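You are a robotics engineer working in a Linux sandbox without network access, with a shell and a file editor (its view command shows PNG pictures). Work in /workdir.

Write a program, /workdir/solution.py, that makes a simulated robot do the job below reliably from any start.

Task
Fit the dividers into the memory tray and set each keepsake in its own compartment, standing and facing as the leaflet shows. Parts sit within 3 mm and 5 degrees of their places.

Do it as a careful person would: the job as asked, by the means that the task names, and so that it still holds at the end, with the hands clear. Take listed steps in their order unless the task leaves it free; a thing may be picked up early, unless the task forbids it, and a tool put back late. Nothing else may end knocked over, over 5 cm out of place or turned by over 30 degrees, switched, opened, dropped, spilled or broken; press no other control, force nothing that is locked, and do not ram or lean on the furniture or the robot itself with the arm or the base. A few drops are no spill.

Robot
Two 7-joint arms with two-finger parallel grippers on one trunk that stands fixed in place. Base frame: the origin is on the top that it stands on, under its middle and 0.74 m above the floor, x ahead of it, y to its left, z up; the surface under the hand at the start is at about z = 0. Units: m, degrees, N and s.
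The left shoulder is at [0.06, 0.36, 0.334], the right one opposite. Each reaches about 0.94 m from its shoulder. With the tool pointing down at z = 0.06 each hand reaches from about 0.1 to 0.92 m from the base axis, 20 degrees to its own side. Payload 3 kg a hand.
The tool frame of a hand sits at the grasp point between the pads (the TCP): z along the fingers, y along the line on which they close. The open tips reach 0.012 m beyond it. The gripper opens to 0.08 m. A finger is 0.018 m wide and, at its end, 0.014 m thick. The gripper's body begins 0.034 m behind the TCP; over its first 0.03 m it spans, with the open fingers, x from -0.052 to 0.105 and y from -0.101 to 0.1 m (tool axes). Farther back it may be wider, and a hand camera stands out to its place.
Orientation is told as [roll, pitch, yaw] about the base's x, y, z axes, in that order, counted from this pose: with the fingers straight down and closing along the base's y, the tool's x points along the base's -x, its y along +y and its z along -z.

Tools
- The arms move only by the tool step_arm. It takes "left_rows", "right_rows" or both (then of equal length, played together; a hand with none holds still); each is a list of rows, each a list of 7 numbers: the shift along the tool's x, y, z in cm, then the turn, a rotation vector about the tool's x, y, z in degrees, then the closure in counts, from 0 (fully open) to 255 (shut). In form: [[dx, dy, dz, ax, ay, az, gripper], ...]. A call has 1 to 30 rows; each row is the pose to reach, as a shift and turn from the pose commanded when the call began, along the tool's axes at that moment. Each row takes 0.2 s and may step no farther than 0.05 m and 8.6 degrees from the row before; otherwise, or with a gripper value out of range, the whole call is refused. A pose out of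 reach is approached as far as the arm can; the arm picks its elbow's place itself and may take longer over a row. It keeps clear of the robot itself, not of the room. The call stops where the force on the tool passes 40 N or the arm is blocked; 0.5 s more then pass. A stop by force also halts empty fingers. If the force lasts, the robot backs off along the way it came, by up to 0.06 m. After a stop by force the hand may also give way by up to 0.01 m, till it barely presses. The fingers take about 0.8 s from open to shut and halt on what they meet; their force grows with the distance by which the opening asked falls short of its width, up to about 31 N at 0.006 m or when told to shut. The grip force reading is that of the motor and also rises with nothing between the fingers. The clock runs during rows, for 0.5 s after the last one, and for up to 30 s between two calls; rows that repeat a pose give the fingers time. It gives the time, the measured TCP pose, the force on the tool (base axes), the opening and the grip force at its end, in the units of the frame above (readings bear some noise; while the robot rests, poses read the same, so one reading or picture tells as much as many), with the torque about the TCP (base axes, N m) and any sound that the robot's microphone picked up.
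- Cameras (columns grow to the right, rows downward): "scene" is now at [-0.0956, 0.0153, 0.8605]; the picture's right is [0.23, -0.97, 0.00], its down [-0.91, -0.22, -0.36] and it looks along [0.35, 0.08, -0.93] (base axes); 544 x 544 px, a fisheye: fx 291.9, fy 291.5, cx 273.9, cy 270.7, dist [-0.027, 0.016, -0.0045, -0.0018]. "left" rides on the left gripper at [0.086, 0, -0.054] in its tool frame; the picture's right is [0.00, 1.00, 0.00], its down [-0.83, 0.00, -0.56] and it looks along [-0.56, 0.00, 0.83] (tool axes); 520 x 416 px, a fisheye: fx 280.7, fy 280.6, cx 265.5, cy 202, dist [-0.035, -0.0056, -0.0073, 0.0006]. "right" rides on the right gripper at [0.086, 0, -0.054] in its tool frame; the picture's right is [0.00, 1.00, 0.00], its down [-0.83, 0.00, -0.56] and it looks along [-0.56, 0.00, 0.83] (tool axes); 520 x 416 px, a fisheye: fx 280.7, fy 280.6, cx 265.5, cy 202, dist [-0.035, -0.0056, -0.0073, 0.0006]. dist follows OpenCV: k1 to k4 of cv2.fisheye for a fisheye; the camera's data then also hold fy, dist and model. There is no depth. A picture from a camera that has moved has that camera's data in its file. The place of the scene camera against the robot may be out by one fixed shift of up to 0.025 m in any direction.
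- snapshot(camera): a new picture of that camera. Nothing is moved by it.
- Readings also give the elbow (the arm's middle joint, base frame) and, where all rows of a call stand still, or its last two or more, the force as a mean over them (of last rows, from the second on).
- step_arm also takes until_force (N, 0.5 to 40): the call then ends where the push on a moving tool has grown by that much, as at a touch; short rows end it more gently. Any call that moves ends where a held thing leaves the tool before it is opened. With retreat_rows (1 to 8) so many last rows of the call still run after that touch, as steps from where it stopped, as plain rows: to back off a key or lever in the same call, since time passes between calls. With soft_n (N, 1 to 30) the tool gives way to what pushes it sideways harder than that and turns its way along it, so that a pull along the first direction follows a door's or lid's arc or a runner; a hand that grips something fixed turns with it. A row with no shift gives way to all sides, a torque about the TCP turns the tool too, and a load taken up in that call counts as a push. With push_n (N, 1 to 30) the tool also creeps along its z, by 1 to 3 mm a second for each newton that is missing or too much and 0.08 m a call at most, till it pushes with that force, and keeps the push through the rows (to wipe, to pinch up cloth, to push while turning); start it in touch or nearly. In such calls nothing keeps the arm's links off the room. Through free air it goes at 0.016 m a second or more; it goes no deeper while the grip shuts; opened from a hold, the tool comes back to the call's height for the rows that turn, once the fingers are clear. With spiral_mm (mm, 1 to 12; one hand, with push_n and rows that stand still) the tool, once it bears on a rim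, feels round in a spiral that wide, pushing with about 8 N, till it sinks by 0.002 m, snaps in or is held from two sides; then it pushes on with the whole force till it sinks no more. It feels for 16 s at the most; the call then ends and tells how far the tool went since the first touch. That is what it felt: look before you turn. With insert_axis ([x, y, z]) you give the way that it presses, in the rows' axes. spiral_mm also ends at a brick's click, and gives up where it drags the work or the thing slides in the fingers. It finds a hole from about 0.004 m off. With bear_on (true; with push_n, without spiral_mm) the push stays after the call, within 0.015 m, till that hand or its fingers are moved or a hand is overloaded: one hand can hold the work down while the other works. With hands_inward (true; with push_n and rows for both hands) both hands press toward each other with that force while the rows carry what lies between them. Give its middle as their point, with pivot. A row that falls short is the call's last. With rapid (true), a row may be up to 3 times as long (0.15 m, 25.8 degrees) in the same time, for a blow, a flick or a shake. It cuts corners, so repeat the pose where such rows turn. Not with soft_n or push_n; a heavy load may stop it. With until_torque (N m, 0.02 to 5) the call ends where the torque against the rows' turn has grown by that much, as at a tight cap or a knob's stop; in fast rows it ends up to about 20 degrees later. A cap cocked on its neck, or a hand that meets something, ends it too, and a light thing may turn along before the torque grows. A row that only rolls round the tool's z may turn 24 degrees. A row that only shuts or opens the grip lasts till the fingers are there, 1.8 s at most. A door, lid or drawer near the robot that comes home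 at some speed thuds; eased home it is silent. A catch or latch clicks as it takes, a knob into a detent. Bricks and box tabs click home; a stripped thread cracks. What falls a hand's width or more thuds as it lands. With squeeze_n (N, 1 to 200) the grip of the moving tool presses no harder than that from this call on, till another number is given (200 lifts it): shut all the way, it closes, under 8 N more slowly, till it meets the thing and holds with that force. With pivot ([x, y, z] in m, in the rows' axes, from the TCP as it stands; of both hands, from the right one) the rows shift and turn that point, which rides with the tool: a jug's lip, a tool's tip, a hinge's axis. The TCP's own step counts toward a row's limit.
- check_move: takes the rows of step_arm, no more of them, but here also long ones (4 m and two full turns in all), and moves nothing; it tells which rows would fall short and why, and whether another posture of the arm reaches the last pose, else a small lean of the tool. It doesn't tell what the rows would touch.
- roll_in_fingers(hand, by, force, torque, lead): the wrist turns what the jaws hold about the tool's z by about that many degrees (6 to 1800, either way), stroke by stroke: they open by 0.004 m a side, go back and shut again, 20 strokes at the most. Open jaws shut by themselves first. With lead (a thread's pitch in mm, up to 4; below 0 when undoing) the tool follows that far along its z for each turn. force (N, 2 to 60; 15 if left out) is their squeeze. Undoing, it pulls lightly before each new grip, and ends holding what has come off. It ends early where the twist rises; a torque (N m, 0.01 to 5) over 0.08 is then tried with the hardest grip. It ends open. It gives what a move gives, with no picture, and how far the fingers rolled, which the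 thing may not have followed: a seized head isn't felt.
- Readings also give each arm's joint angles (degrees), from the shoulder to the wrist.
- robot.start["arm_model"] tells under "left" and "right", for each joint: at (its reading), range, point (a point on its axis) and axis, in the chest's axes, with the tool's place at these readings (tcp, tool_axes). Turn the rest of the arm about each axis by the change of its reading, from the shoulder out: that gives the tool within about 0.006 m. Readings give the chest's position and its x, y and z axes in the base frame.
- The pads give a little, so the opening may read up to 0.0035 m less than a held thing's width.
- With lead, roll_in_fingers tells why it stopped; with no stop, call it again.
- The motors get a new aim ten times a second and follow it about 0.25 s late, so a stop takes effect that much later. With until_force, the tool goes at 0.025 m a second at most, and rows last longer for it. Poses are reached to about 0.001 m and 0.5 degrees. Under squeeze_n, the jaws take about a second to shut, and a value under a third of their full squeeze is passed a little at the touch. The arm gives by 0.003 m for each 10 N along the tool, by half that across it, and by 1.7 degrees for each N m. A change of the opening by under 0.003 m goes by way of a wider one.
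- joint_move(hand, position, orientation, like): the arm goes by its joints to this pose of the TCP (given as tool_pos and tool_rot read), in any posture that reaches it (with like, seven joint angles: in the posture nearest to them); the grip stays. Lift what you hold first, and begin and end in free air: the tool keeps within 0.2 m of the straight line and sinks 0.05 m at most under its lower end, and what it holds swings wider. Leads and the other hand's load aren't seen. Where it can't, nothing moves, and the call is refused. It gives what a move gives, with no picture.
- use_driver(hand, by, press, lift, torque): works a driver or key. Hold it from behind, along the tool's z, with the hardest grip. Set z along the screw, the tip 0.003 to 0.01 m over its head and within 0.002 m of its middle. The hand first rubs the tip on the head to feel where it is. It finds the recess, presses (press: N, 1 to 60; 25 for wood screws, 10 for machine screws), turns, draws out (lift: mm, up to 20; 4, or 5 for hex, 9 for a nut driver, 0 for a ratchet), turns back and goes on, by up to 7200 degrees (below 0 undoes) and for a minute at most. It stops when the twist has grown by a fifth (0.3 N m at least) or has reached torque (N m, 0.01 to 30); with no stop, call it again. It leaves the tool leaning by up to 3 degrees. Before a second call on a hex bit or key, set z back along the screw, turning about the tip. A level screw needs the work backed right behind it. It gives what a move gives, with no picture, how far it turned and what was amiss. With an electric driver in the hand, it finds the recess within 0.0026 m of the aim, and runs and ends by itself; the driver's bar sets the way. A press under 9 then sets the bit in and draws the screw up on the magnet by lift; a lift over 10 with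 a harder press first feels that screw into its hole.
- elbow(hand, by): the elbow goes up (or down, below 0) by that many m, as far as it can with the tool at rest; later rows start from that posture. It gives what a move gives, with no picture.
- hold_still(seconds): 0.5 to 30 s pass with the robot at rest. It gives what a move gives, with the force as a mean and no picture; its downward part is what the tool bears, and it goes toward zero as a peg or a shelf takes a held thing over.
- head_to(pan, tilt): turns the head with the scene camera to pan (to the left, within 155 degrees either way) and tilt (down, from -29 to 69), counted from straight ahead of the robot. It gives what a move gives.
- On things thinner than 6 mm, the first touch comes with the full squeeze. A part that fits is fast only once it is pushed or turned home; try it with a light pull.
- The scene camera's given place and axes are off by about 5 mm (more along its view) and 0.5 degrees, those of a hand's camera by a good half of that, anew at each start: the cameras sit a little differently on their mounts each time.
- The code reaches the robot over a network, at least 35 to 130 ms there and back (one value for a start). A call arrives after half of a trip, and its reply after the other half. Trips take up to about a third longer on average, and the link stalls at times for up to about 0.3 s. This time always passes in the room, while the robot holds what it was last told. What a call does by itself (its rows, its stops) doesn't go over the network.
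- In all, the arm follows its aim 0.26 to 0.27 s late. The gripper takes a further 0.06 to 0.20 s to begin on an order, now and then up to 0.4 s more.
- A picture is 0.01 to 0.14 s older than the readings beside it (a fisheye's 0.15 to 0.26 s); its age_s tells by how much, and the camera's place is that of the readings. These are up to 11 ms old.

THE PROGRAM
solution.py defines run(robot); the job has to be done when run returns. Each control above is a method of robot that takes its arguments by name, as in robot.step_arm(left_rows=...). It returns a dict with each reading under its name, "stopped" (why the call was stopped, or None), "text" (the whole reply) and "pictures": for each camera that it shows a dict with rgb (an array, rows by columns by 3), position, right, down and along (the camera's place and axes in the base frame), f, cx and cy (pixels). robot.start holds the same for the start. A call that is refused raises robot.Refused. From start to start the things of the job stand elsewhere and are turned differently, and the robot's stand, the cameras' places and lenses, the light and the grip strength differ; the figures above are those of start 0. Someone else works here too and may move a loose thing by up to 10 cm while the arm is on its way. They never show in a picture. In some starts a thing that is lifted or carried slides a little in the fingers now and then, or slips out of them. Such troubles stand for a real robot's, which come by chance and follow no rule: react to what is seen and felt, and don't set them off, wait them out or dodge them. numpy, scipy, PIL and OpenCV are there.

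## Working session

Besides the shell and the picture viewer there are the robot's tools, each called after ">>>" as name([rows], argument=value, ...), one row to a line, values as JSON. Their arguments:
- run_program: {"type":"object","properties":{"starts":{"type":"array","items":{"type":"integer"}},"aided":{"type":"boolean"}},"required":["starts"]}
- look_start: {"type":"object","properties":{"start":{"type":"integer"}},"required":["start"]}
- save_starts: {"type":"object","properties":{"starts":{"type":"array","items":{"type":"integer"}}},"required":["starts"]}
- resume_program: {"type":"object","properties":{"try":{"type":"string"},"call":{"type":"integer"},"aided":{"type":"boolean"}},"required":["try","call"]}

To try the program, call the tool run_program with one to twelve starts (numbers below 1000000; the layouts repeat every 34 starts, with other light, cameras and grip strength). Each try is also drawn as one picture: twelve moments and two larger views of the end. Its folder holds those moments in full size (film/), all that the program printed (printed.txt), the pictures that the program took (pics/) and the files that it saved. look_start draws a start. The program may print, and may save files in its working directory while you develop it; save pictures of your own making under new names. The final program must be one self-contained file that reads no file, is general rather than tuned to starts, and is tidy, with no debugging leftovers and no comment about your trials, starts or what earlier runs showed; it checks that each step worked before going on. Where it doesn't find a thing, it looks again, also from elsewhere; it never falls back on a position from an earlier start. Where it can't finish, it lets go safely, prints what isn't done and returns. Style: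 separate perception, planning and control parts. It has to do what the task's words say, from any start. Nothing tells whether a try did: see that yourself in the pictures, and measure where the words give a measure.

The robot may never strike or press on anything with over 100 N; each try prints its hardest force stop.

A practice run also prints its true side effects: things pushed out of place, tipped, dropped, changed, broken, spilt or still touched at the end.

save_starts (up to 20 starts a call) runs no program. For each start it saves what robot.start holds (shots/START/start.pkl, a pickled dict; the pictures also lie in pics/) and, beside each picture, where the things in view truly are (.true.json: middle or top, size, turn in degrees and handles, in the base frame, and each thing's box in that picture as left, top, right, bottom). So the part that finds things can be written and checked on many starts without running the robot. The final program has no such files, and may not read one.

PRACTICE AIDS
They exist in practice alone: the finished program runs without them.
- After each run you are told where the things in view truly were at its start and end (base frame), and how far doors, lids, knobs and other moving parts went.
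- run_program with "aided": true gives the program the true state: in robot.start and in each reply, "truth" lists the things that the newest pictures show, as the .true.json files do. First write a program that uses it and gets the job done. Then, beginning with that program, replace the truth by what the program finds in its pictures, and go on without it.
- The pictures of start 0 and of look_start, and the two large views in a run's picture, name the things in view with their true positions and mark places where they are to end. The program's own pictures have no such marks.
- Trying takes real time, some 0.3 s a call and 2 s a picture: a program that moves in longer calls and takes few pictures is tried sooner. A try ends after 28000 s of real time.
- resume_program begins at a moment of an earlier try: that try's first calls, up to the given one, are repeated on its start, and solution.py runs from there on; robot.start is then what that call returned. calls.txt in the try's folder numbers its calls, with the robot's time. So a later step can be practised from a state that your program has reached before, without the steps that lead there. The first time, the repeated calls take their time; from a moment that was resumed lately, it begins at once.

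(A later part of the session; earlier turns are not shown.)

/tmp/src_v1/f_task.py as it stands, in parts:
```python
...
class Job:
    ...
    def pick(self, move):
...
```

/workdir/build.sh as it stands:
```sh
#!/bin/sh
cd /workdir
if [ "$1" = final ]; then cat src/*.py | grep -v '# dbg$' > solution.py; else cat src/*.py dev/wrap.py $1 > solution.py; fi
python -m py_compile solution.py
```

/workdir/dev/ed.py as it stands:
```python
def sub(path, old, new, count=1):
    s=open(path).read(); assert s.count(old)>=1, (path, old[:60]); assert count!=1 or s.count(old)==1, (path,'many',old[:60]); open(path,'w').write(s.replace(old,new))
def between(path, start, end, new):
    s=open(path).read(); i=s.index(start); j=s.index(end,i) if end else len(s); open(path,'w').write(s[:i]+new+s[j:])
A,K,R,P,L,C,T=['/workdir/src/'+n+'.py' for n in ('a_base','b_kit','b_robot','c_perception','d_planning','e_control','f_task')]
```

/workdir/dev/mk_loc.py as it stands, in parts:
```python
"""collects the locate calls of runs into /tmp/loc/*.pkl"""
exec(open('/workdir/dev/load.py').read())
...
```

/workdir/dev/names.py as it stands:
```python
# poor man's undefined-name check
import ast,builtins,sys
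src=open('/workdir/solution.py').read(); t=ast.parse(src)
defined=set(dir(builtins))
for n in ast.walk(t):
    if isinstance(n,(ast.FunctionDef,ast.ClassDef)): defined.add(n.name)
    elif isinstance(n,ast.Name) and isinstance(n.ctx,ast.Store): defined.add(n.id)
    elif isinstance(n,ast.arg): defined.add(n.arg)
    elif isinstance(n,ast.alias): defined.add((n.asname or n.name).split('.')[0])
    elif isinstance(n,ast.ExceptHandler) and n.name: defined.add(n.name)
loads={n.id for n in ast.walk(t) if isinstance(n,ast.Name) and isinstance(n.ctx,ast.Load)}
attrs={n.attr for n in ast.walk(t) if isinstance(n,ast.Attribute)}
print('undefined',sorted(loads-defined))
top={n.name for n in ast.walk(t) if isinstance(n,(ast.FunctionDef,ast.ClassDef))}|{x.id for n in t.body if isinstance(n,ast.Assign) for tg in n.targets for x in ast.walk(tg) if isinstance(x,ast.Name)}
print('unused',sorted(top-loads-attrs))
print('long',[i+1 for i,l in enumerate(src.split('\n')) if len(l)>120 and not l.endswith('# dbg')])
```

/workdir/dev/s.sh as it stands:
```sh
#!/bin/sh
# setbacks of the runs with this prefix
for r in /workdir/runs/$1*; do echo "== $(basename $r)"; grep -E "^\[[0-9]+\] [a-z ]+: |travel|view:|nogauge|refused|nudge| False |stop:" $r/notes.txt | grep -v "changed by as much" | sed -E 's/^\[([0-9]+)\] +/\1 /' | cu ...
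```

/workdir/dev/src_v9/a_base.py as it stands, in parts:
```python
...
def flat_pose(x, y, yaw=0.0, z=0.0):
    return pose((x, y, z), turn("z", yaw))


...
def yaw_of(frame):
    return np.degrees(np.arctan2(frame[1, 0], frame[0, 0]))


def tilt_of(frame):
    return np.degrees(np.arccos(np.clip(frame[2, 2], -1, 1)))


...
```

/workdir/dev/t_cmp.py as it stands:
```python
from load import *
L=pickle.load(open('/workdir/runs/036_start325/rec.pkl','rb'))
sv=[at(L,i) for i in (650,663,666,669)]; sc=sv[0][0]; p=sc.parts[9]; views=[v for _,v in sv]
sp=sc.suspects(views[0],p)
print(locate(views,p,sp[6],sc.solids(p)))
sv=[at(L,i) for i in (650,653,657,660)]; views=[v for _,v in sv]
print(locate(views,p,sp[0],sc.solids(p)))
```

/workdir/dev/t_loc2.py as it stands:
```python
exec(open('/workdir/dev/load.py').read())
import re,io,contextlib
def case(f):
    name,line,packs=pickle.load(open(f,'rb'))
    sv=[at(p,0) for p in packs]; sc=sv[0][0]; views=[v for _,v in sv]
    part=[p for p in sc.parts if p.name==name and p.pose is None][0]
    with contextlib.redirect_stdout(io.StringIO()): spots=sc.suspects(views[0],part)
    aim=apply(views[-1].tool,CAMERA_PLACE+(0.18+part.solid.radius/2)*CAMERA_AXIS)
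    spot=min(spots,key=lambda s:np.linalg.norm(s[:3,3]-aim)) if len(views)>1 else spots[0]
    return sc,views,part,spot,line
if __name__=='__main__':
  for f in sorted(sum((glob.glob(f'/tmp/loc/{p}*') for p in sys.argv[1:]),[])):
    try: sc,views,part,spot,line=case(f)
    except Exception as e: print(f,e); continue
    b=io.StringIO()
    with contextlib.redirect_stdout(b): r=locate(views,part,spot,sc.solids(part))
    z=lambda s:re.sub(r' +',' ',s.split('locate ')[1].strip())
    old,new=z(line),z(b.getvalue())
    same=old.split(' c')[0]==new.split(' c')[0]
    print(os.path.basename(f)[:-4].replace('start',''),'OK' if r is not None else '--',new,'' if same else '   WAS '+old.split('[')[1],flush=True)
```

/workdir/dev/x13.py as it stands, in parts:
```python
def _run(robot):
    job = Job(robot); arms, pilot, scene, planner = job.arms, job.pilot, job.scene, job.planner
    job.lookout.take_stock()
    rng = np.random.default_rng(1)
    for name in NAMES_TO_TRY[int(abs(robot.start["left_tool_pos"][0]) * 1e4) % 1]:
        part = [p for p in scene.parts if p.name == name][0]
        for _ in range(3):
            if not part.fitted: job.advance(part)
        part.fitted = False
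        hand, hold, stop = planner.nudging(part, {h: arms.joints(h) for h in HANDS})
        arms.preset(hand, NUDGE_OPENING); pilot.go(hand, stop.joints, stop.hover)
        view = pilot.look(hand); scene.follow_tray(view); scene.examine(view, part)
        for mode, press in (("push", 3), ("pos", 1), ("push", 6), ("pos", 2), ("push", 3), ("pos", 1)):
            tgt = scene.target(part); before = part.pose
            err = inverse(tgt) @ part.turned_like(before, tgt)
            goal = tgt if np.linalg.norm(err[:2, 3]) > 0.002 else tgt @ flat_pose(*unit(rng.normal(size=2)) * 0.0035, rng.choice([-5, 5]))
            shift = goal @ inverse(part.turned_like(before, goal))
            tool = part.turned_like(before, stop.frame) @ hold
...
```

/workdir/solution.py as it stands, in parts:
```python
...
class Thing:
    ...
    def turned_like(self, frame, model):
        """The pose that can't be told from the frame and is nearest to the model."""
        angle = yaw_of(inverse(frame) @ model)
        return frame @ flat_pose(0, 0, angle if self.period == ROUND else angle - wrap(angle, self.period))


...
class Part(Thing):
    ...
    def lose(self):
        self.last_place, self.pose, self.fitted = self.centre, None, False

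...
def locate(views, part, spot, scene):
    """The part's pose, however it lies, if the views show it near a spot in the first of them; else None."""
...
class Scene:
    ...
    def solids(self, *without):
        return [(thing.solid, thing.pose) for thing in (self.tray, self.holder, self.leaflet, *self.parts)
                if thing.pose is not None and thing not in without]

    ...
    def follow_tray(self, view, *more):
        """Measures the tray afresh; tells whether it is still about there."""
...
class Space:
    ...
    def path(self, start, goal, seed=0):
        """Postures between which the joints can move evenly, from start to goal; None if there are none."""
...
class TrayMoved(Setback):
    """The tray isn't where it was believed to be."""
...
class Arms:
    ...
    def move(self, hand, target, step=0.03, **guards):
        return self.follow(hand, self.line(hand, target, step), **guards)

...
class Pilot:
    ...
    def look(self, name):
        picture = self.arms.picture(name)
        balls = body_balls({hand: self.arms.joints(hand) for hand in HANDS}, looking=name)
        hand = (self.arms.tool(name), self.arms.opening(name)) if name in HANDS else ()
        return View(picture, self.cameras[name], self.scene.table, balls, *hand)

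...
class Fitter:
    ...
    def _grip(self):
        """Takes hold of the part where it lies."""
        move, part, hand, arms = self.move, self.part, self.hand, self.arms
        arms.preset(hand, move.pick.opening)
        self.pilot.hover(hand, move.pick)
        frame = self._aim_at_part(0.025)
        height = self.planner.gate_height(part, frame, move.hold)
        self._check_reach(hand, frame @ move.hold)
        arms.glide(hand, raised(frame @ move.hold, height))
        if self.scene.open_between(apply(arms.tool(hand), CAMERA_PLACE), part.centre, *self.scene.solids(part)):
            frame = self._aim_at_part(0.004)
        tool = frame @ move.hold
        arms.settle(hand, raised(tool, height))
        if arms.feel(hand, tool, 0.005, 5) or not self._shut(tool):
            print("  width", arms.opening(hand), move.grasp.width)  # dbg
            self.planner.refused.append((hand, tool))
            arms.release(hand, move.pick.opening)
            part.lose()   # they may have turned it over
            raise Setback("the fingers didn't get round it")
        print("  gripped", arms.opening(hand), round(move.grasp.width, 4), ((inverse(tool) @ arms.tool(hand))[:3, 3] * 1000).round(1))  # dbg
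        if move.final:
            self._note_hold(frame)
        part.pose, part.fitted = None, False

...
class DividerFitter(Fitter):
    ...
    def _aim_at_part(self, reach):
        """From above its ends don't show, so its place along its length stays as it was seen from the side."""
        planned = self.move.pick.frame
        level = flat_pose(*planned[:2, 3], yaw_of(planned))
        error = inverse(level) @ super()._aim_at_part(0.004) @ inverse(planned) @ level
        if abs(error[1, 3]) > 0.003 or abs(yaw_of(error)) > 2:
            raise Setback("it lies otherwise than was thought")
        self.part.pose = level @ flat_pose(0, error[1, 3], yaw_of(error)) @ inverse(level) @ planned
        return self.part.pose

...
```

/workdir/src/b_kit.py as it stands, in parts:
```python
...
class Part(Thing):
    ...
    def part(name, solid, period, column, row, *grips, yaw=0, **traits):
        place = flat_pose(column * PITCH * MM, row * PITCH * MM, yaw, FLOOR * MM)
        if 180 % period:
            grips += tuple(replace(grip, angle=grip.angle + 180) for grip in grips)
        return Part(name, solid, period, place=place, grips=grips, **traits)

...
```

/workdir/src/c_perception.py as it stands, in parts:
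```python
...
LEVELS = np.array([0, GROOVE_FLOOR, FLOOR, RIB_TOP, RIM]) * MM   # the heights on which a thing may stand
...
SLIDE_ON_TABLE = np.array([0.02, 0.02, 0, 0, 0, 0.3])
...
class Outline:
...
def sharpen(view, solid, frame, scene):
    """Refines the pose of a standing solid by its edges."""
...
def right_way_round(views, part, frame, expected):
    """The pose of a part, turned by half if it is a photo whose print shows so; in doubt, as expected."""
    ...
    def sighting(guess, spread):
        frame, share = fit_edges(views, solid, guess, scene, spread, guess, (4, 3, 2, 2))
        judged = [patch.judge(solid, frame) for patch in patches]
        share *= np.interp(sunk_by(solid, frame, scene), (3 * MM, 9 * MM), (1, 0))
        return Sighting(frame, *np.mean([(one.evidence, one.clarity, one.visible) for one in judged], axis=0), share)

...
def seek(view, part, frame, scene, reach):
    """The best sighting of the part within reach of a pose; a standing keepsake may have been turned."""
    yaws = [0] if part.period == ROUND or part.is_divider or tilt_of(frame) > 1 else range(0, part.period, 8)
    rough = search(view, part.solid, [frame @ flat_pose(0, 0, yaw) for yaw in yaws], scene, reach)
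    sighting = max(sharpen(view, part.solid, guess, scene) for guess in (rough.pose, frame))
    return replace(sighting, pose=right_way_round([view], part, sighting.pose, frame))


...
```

>>> run_program(starts=[318,319,320,321,323,324], aided=true)

```text
start 318: the program ran to its end; ended at 1489 s after 982 calls; force stops 0; side effects: none; picture: runs/037_start318/film.png
truly, at the start (base frame, m): memory tray middle [0.383, 0.209, 0.017], turned -7.0 degrees; long divider middle [0.358, 0.519, 0.018], turned -110.0 degrees; long divider middle [0.398, 0.505, 0.018], turned -110.0 degrees; short divider middle [0.24, 0.561, 0.018], turned -110.0 degrees; short divider middle [0.279, 0.547, 0.018], turned -110.0 degrees; short divider middle [0.319, 0.533, 0.018], turned -110.0 degrees; beach photo block middle [0.443, -0.143, 0.009], turned 171.0 degrees; yellow star middle [0.16, -0.082, 0.008], turned -78.0 degrees; toy lighthouse middle [0.369, 0.008, 0.023], turned 1.0 degrees; toy boat middle [0.271, -0.169, 0.015], turned 160.0 degrees; brass compass middle [0.19, 0.261, 0.008], turned -42.0 degrees; heart keepsake middle [0.206, 0.033, 0.008], turned -34.0 degrees; toy beach hut middle [0.55, -0.004, 0.017], turned 22.0 degrees; sand bottle middle [0.194, 0.113, 0.021], turned 30.0 degrees; sunset photo block middle [0.367, -0.083, 0.009], turned 177.0 degrees; toy pail middle [0.042, 0.12, 0.014], turned 69.0 degrees
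truly, at the end (base frame, m): memory tray middle [0.386, 0.208, 0.017], turned -8.0 degrees; long divider middle [0.382, 0.177, 0.022], turned 172.0 degrees; long divider middle [0.39, 0.239, 0.022], turned 172.0 degrees; short divider middle [0.324, 0.216, 0.022], turned 83.0 degrees; short divider middle [0.385, 0.208, 0.022], turned -97.0 degrees; short divider middle [0.447, 0.199, 0.022], turned -97.0 degrees; beach photo block middle [0.301, 0.281, 0.018], turned -7.0 degrees; yellow star middle [0.427, 0.268, 0.018], turned -8.0 degrees; toy lighthouse middle [0.485, 0.257, 0.033], turned -6.0 degrees; toy boat middle [0.294, 0.221, 0.025], turned 171.0 degrees; brass compass middle [0.354, 0.212, 0.018], turned -98.0 degrees; heart keepsake middle [0.416, 0.204, 0.018], turned -8.0 degrees; toy beach hut middle [0.477, 0.196, 0.026], turned -7.0 degrees; sand bottle middle [0.285, 0.16, 0.03], turned 22.0 degrees; sunset photo block middle [0.347, 0.149, 0.018], turned -8.0 degrees; toy pail middle [0.408, 0.142, 0.023], turned -29.0 degrees
[982] fitted +++++++++++++++ | real 1031 {'head_to': 0, 'joint_move': 198, 'snapshot': 145, 'step_arm': 383, 'check_move': 8, 'hold_still': 20}

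start 319: the program ran to its end; ended at 2139 s after 1268 calls; force stops 0; side effects: none; picture: runs/037_start319/film.png
truly, at the start (base frame, m): memory tray middle [0.332, 0.168, 0.017], turned -93.0 degrees; long divider middle [0.356, 0.509, 0.018], turned -111.0 degrees; long divider middle [0.395, 0.494, 0.018], turned -111.0 degrees; short divider middle [0.239, 0.555, 0.018], turned -111.0 degrees; short divider middle [0.278, 0.54, 0.018], turned -111.0 degrees; short divider middle [0.317, 0.524, 0.018], turned -111.0 degrees; beach photo block middle [0.459, -0.06, 0.009], turned -147.0 degrees; yellow star middle [0.289, -0.036, 0.008], turned -145.0 degrees; toy lighthouse middle [0.174, -0.01, 0.023], turned -178.0 degrees; toy boat middle [0.188, -0.17, 0.015], turned 98.0 degrees; brass compass middle [0.38, -0.036, 0.008], turned 13.0 degrees; heart keepsake middle [0.497, 0.266, 0.008], turned 148.0 degrees; toy beach hut middle [0.162, 0.238, 0.017], turned -123.0 degrees; sand bottle middle [0.176, 0.056, 0.021], turned 167.0 degrees; sunset photo block middle [0.397, -0.192, 0.009], turned -156.0 degrees; toy pail middle [0.53, -0.095, 0.014], turned 124.0 degrees
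truly, at the end (base frame, m): memory tray middle [0.331, 0.169, 0.017], turned -93.0 degrees; long divider middle [0.3, 0.17, 0.022], turned 87.0 degrees; long divider middle [0.362, 0.167, 0.022], turned -93.0 degrees; short divider middle [0.334, 0.231, 0.022], turned 177.0 degrees; short divider middle [0.331, 0.169, 0.022], turned 177.0 degrees; short divider middle [0.328, 0.107, 0.022], turned 177.0 degrees; beach photo block middle [0.396, 0.259, 0.018], turned -93.0 degrees; yellow star middle [0.261, 0.083, 0.018], turned -155.0 degrees; toy lighthouse middle [0.388, 0.074, 0.033], turned -64.0 degrees; toy boat middle [0.334, 0.261, 0.025], turned -93.0 degrees; brass compass middle [0.332, 0.201, 0.018], turned -3.0 degrees; heart keepsake middle [0.33, 0.139, 0.018], turned -93.0 degrees; toy beach hut middle [0.327, 0.076, 0.026], turned -93.0 degrees; sand bottle middle [0.272, 0.265, 0.03], turned 143.0 degrees; sunset photo block middle [0.269, 0.204, 0.018], turned -93.0 degrees; toy pail middle [0.266, 0.14, 0.023], turned -174.0 degrees
[1268] fitted ++++++-++++++++ | real 1566 {'head_to': 0, 'joint_move': 322, 'snapshot': 205, 'step_arm': 459, 'check_move': 12, 'hold_still': 25}

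start 320: the program ran to its end; ended at 1425 s after 951 calls; force stops 0; side effects: none; picture: runs/037_start320/film.png
truly, at the start (base frame, m): memory tray middle [0.395, 0.119, 0.017], turned -170.0 degrees; long divider middle [0.413, 0.46, 0.018], turned -78.0 degrees; long divider middle [0.454, 0.469, 0.018], turned -78.0 degrees; short divider middle [0.29, 0.433, 0.018], turned -78.0 degrees; short divider middle [0.331, 0.442, 0.018], turned -78.0 degrees; short divider middle [0.372, 0.451, 0.018], turned -78.0 degrees; beach photo block middle [0.211, -0.123, 0.009], turned -97.0 degrees; yellow star middle [0.194, 0.056, 0.008], turned -86.0 degrees; toy lighthouse middle [0.4, -0.251, 0.023], turned 121.0 degrees; toy boat middle [0.106, 0.018, 0.015], turned -93.0 degrees; brass compass middle [0.373, -0.191, 0.008], turned -65.0 degrees; heart keepsake middle [0.063, -0.068, 0.008], turned -159.0 degrees; toy beach hut middle [0.504, -0.139, 0.017], turned 5.0 degrees; sand bottle middle [0.296, -0.07, 0.021], turned -176.0 degrees; sunset photo block middle [0.432, -0.05, 0.009], turned 127.0 degrees; toy pail middle [0.444, -0.347, 0.014], turned 129.0 degrees
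truly, at the end (base frame, m): memory tray middle [0.396, 0.12, 0.017], turned -169.0 degrees; long divider middle [0.391, 0.151, 0.022], turned -169.0 degrees; long divider middle [0.402, 0.09, 0.022], turned -169.0 degrees; short divider middle [0.457, 0.132, 0.022], turned -79.0 degrees; short divider middle [0.396, 0.12, 0.022], turned -79.0 degrees; short divider middle [0.336, 0.109, 0.022], turned -79.0 degrees; beach photo block middle [0.5, 0.077, 0.018], turned -169.0 degrees; yellow star middle [0.38, 0.053, 0.018], turned -97.0 degrees; toy lighthouse middle [0.316, 0.042, 0.033], turned 86.0 degrees; toy boat middle [0.489, 0.137, 0.025], turned 13.0 degrees; brass compass middle [0.428, 0.126, 0.018], turned -79.0 degrees; heart keepsake middle [0.367, 0.114, 0.018], turned -170.0 degrees; toy beach hut middle [0.306, 0.103, 0.026], turned 11.0 degrees; sand bottle middle [0.475, 0.197, 0.03], turned -103.0 degrees; sunset photo block middle [0.415, 0.186, 0.018], turned -169.0 degrees; toy pail middle [0.354, 0.175, 0.023], turned -127.0 degrees
[951] fitted +++++++++++++++ | real 993 {'head_to': 0, 'joint_move': 184, 'snapshot': 148, 'step_arm': 392, 'check_move': 9, 'hold_still': 24}

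start 321: the program ran to its end; ended at 1481 s after 998 calls; force stops 0; side effects: none; picture: runs/037_start321/film.png
truly, at the start (base frame, m): memory tray middle [0.354, 0.216, 0.017], turned -90.0 degrees; long divider middle [0.315, 0.524, 0.018], turned -121.0 degrees; long divider middle [0.351, 0.502, 0.018], turned -121.0 degrees; short divider middle [0.207, 0.588, 0.018], turned -121.0 degrees; short divider middle [0.243, 0.566, 0.018], turned -121.0 degrees; short divider middle [0.279, 0.545, 0.018], turned -121.0 degrees; beach photo block middle [0.225, -0.086, 0.009], turned -34.0 degrees; yellow star middle [0.104, 0.021, 0.008], turned -141.0 degrees; toy lighthouse middle [0.507, 0.065, 0.023], turned 106.0 degrees; toy boat middle [0.087, 0.092, 0.015], turned -65.0 degrees; brass compass middle [0.326, -0.013, 0.008], turned -48.0 degrees; heart keepsake middle [0.28, -0.165, 0.008], turned 61.0 degrees; toy beach hut middle [0.395, -0.059, 0.017], turned 126.0 degrees; sand bottle middle [0.205, 0.059, 0.021], turned -136.0 degrees; sunset photo block middle [0.417, -0.174, 0.009], turned -81.0 degrees; toy pail middle [0.581, 0.044, 0.014], turned -136.0 degrees
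truly, at the end (base frame, m): memory tray middle [0.358, 0.216, 0.017], turned -89.0 degrees; long divider middle [0.327, 0.215, 0.022], turned 91.0 degrees; long divider middle [0.389, 0.216, 0.022], turned -89.0 degrees; short divider middle [0.357, 0.278, 0.022], turned -179.0 degrees; short divider middle [0.357, 0.215, 0.022], turned -179.0 degrees; short divider middle [0.359, 0.154, 0.022], turned -179.0 degrees; beach photo block middle [0.419, 0.309, 0.018], turned -89.0 degrees; yellow star middle [0.42, 0.184, 0.018], turned -161.0 degrees; toy lighthouse middle [0.421, 0.123, 0.033], turned 108.0 degrees; toy boat middle [0.357, 0.309, 0.025], turned -90.0 degrees; brass compass middle [0.357, 0.247, 0.018], turned 0.0 degrees; heart keepsake middle [0.357, 0.185, 0.018], turned -89.0 degrees; toy beach hut middle [0.359, 0.124, 0.026], turned 92.0 degrees; sand bottle middle [0.293, 0.309, 0.03], turned -180.0 degrees; sunset photo block middle [0.295, 0.247, 0.018], turned -89.0 degrees; toy pail middle [0.296, 0.184, 0.023], turned -69.0 degrees
[998] fitted +++++++++++++++ | real 993 {'head_to': 0, 'joint_move': 160, 'snapshot': 144, 'step_arm': 425, 'check_move': 10, 'hold_still': 25}

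start 323: the program ran to its end; ended at 1452 s after 973 calls; force stops 0; side effects: none; picture: runs/037_start323/film.png
truly, at the start (base frame, m): memory tray middle [0.337, 0.156, 0.017], turned -87.0 degrees; long divider middle [0.467, 0.48, 0.018], turned -84.0 degrees; long divider middle [0.509, 0.485, 0.018], turned -84.0 degrees; short divider middle [0.342, 0.467, 0.018], turned -84.0 degrees; short divider middle [0.384, 0.471, 0.018], turned -84.0 degrees; short divider middle [0.425, 0.476, 0.018], turned -84.0 degrees; beach photo block middle [0.343, -0.104, 0.009], turned 13.0 degrees; yellow star middle [0.332, -0.178, 0.008], turned 41.0 degrees; toy lighthouse middle [0.464, -0.181, 0.023], turned -129.0 degrees; toy boat middle [0.178, -0.114, 0.015], turned -84.0 degrees; brass compass middle [0.507, 0.165, 0.008], turned -99.0 degrees; heart keepsake middle [0.315, -0.038, 0.008], turned 118.0 degrees; toy beach hut middle [0.261, -0.179, 0.017], turned 16.0 degrees; sand bottle middle [0.343, -0.248, 0.021], turned -24.0 degrees; sunset photo block middle [0.53, 0.082, 0.009], turned -55.0 degrees; toy pail middle [0.129, -0.053, 0.014], turned 101.0 degrees
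truly, at the end (base frame, m): memory tray middle [0.333, 0.158, 0.017], turned -87.0 degrees; long divider middle [0.364, 0.16, 0.022], turned -87.0 degrees; long divider middle [0.302, 0.156, 0.022], turned -87.0 degrees; short divider middle [0.33, 0.22, 0.022], turned -177.0 degrees; short divider middle [0.333, 0.158, 0.022], turned -177.0 degrees; short divider middle [0.337, 0.096, 0.022], turned -176.0 degrees; beach photo block middle [0.389, 0.255, 0.018], turned -87.0 degrees; yellow star middle [0.4, 0.129, 0.018], turned -87.0 degrees; toy lighthouse middle [0.4, 0.068, 0.033], turned -125.0 degrees; toy boat middle [0.327, 0.25, 0.025], turned 96.0 degrees; brass compass middle [0.331, 0.189, 0.018], turned -86.0 degrees; heart keepsake middle [0.335, 0.127, 0.018], turned -87.0 degrees; toy beach hut middle [0.339, 0.064, 0.026], turned 93.0 degrees; sand bottle middle [0.266, 0.247, 0.03], turned -17.0 degrees; sunset photo block middle [0.269, 0.184, 0.018], turned -87.0 degrees; toy pail middle [0.274, 0.122, 0.023], turned 104.0 degrees
[973] fitted +++++++++++++++ | real 1028 {'head_to': 1, 'joint_move': 181, 'snapshot': 143, 'step_arm': 413, 'check_move': 8, 'hold_still': 23}

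start 324: the program ran to its end; ended at 1514 s after 941 calls; force stops 0; side effects: none; picture: runs/037_start324/film.png
truly, at the start (base frame, m): memory tray middle [0.331, 0.011, 0.017], turned -91.0 degrees; long divider middle [0.352, 0.362, 0.018], turned -57.0 degrees; long divider middle [0.388, 0.384, 0.018], turned -57.0 degrees; short divider middle [0.247, 0.293, 0.018], turned -57.0 degrees; short divider middle [0.282, 0.316, 0.018], turned -57.0 degrees; short divider middle [0.317, 0.339, 0.018], turned -57.0 degrees; beach photo block middle [0.236, -0.382, 0.009], turned -42.0 degrees; yellow star middle [0.511, 0.053, 0.008], turned -109.0 degrees; toy lighthouse middle [0.477, -0.188, 0.023], turned -168.0 degrees; toy boat middle [0.173, -0.147, 0.015], turned -73.0 degrees; brass compass middle [0.55, -0.304, 0.008], turned 171.0 degrees; heart keepsake middle [0.262, -0.188, 0.008], turned -169.0 degrees; toy beach hut middle [0.18, 0.082, 0.017], turned 119.0 degrees; sand bottle middle [0.495, -0.064, 0.021], turned 111.0 degrees; sunset photo block middle [0.301, -0.347, 0.009], turned -3.0 degrees; toy pail middle [0.361, -0.374, 0.014], turned 53.0 degrees
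truly, at the end (base frame, m): memory tray middle [0.33, 0.01, 0.017], turned -91.0 degrees; long divider middle [0.361, 0.01, 0.022], turned -91.0 degrees; long divider middle [0.299, 0.011, 0.022], turned -91.0 degrees; short divider middle [0.331, 0.073, 0.022], turned -1.0 degrees; short divider middle [0.33, 0.011, 0.022], turned -1.0 degrees; short divider middle [0.329, -0.051, 0.022], turned 179.0 degrees; beach photo block middle [0.393, 0.102, 0.018], turned -91.0 degrees; yellow star middle [0.393, -0.022, 0.018], turned -91.0 degrees; toy lighthouse middle [0.39, -0.083, 0.033], turned -147.0 degrees; toy boat middle [0.331, 0.103, 0.025], turned -91.0 degrees; brass compass middle [0.329, 0.042, 0.018], turned 179.0 degrees; heart keepsake middle [0.33, -0.02, 0.018], turned -91.0 degrees; toy beach hut middle [0.328, -0.082, 0.026], turned 91.0 degrees; sand bottle middle [0.268, 0.105, 0.03], turned -161.0 degrees; sunset photo block middle [0.268, 0.043, 0.018], turned -91.0 degrees; toy pail middle [0.268, -0.021, 0.023], turned 60.0 degrees
[941] fitted +++++++++++++++ | real 1047 {'head_to': 0, 'joint_move': 206, 'snapshot': 145, 'step_arm': 391, 'check_move': 9, 'hold_still': 22}
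```

```bash
cd /workdir; grep -E "DROP|nudge|locate| (left|right) [0-9-]|: " runs/037_start319/notes.txt | grep -v "force on the tool changed" | sed -E 's/ +/ /g' | cut -c1-100 | grep -E "star|divider|DROP" | tail -n +6; dev/s.sh 037 | grep -E "==|: " | grep -v "slipped\|travel" | cut -c1-90
```

```text
[309] DROP beach photo [-1.5 -1. ]
[327] short divider right 3.4 False 4 [-10. 0. 23.] 15 15 0
[407] short divider right 3.6 True 4 [-8. 0. 23.] 0 0 0
[453] star right 5.4 True 35 [ 0. 2. 19.] 0 0 0
[471] DROP star [ 1.5 -1. ]
[476] star: it slipped out of the fingers
[489] locate star [262. 84.9 18.9] -83 tilt 0 c3.8 v1.00 e0.85 s-1.3 4
[489] short divider right 2.9 False 4 [-8. 0. 23.] 0 0 0
[492] star: it isn't where it was
[492] star right 6.6 False 34 [-0. 3. 16.] 0 0 0
[503] star: the fingers didn't get round it
[517] locate star [260.4 86.7 18.9] -11 tilt 0 c3.8 v1.00 e0.86 s-1.3 4
[517] star right 7.1 False 34 [ 0. 3. 22.] 0 0 0
[527] star: the fingers didn't get round it
[542] locate star [261.9 84.9 18.9] -84 tilt 0 c3.8 v1.00 e0.79 s-1.3 4
[542] star left 7.1 False 34 [-0. 3. 16.] 0 0 0
[555] star: the fingers didn't get round it
[571] locate star [258.4 83.4 18.9] 133 tilt 0 c4.1 v1.00 e0.79 s-1.3 4
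[571] star left 7.6 False 34 [-0. 3. 22.] 0 0 0
[584] star: the fingers didn't get round it
[600] locate star [260.8 82.9 18.9] -155 tilt 0 c4.1 v1.00 e0.84 s-1.3 4
[600] star right 11.3 False 35 [-2. 3. 22.] 15 15 0
[611] star: the fingers didn't get round it
[625] locate star [258.7 83.6 18.9] 133 tilt 0 c3.8 v1.00 e0.84 s-1.3 4
[625] star right 8.0 False 35 [-4. 2. 19.] 24 24 0
[636] star: the fingers didn't get round it
[650] locate star [258.7 83.5 18.9] 132 tilt 0 c3.8 v1.00 e0.85 s-1.3 4
[650] star right 10.1 False 23 [ 7. 11. 27.] 30 30 0
[662] star: the fingers didn't get round it
[676] locate star [258.4 85.8 18.9] 61 tilt 0 c3.8 v1.00 e0.83 s-1.3 4
[676] star left 11.9 False 35 [-2. 3. 19.] 15 15 0
[693] star: the fingers didn't get round it
[713] locate short divider [237.5 160.4 46. ] 87 tilt 0 c0.5 v0.87 e0.62 s0.0 4
[722] locate short divider [305.5 141.4 22.9] 87 tilt 31 c0.4 v0.66 e0.79 s1.5 4
[741] locate short divider [335.2 107.1 22. ] -3 tilt 0 c0.9 v0.88 e0.87 s2.0 4
[741] short divider right 1.3 True 4 [-8. 0. 23.] 0 0 0
[744] short divider: it isn't where it was
[760] locate short divider [234.3 145.7 41.6] 87 tilt 39 c0.5 v0.95 e0.54 s2.4 4
[769] locate short divider [306.3 143.2 20.6] 87 tilt 34 c0.4 v0.64 e0.68 s1.9 4
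[778] locate short divider [305. 140.2 22.7] 87 tilt 30 c0.4 v0.64 e0.76 s2.8 4
[790] locate short divider [433.4 169.3 32.8] 87 tilt 31 c-0.0 v0.93 e0.64 s2.6 4
[799] locate short divider [342. 293.5 41. ] 177 tilt 132 c0.3 v0.97 e0.64 s2.3 4
[812] locate short divider [321.4 107.6 22. ] -3 tilt 0 c0.9 v0.87 e0.83 s3.6 4
[812] short divider right 1.2 True 4 [-8. 0. 23.] 0 0 0
[1238] locate star [260.9 82.8 18.9] -155 tilt 0 c3.8 v1.00 e0.89 s-1.3 4
[1238] star: no hand can get at it
[1268] Not done: star
== 037_start318
504 boat: it isn't where it was
866 stop: stopped (right hand): the held thing left the tool; the commanded pose is now th
== 037_start319
492 star: it isn't where it was
503 star: the fingers didn't get round it
527 star: the fingers didn't get round it
555 star: the fingers didn't get round it
584 star: the fingers didn't get round it
== 037_start320
479 compass: it lies otherwise than was thought
743 sand bottle: it isn't where it was
== 037_start321
835 sunset photo: it lies otherwise than was thought
== 037_start323
735 heart: it lies otherwise than was thought
783 beach hut: it isn't where it was
867 sunset photo: it lies otherwise than was thought
== 037_start324
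```

```bash
cd /workdir/dev; export OMP_NUM_THREADS=1 OPENBLAS_NUM_THREADS=1; cat > e5.py <<'E'
from ed import *
between(P,"    upright = flat_pose(x, y, yaw_of(best.pose), min(LEVELS",'    print("  locate"','''    levels = sorted(LEVELS, key=lambda level: abs(level - z))[:2]
    uprights = [flat_pose(x, y, yaw_of(best.pose), level) for level in levels]
    if tilt_of(best.pose) < 25:
        standing = sighting(sharpen(views[-1], solid, uprights[0], scene).pose, SLIDE_ON_TABLE)
        best = standing if standing.merit > 0.85 * best.merit else best
        best.pose = right_way_round(views, part, best.pose, best.pose)
    elif not part.is_divider:
        for upright in uprights:
            best = max(best, sighting(seek(views[-1], part, upright, scene, 0.035).pose, SLIDE_ON_TABLE))
''')
E
python e5.py; python t_cmp.py | grep locate | cut -c1-150; ls /tmp/loc | head -3
```

```text
  locate compass [263.3 321.4  18.9] 83 tilt 0 c1.2 v0.97 e0.82 s-0.8 4
  locate compass [296.6 135.7  26.1] 105 tilt 106 c0.4 v0.58 e0.67 s1.6 4
025_start34_0151.pkl
025_start34_0332.pkl
025_start36_0071.pkl
```

```bash
cd /workdir/dev; export OMP_NUM_THREADS=1 OPENBLAS_NUM_THREADS=1; cat > e6.py <<'E'
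from ed import *
sub(T,'''        planned = self.move.pick.frame
        level = flat_pose(*planned[:2, 3], yaw_of(planned))
''','''        planned = self.move.pick.frame
        if self.part.fitted:   # then the tray tells where it is
            if not self.scene.follow_tray(self.pilot.look(self.hand)):
                raise TrayMoved("the tray isn't where it was")
            return self.part.turned_like(self.part.pose, planned)
        level = flat_pose(*planned[:2, 3], yaw_of(planned))
''')
sub(T,'''            part.lose()   # they may have turned it over
''','''            if not part.fitted:
                part.lose()   # they may have turned it over
''')
E
python e6.py; cd ..; ./build.sh final && python dev/names.py; grep -n "dbg\|print(" solution.py; wc -l solution.py; cp solution.py dev/final_a.py
cd dev; cat > t_loc3.py <<'E'
exec(open('/workdir/dev/t_loc2.py').read().split("if __name__")[0])
for f in sorted(glob.glob('/tmp/loc/*'))[int(sys.argv[1])::2]:
    try: sc,views,part,spot,line=case(f)
    except Exception as e: continue
    if part.is_divider: continue
    b=io.StringIO()
    with contextlib.redirect_stdout(b): r=locate(views,part,spot,sc.solids(part))
    z=lambda s:re.sub(r' +',' ',s.split('locate ')[1].strip())
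    old,new=z(line),z(b.getvalue())
    t=lambda s:int(s.split('tilt ')[1].split()[0])
    if abs(t(old)-t(new))>15: print(os.path.basename(f)[:-4].replace('start',''),'OK' if r is not None else '--',new,'   WAS '+old.split('[')[1],flush=True)
print('done')
E
(nohup python t_loc3.py 0 > /tmp/l0.txt 2>&1 &); (nohup python t_loc3.py 1 > /tmp/l1.txt 2>&1 &)
```

```text
undefined []
unused ['__gt__', '__init__', 'run']
long []
2311:                print(f"{part.name}: {setback}")
2654:                print(f"{part.name}: {setback}")
2689:                print(setback)
2691:        print("Not done: " + ", ".join(undone) if undone else "All parts are in their places.")
2699:        print(f"Stopped: {setback}")
2701 solution.py
```

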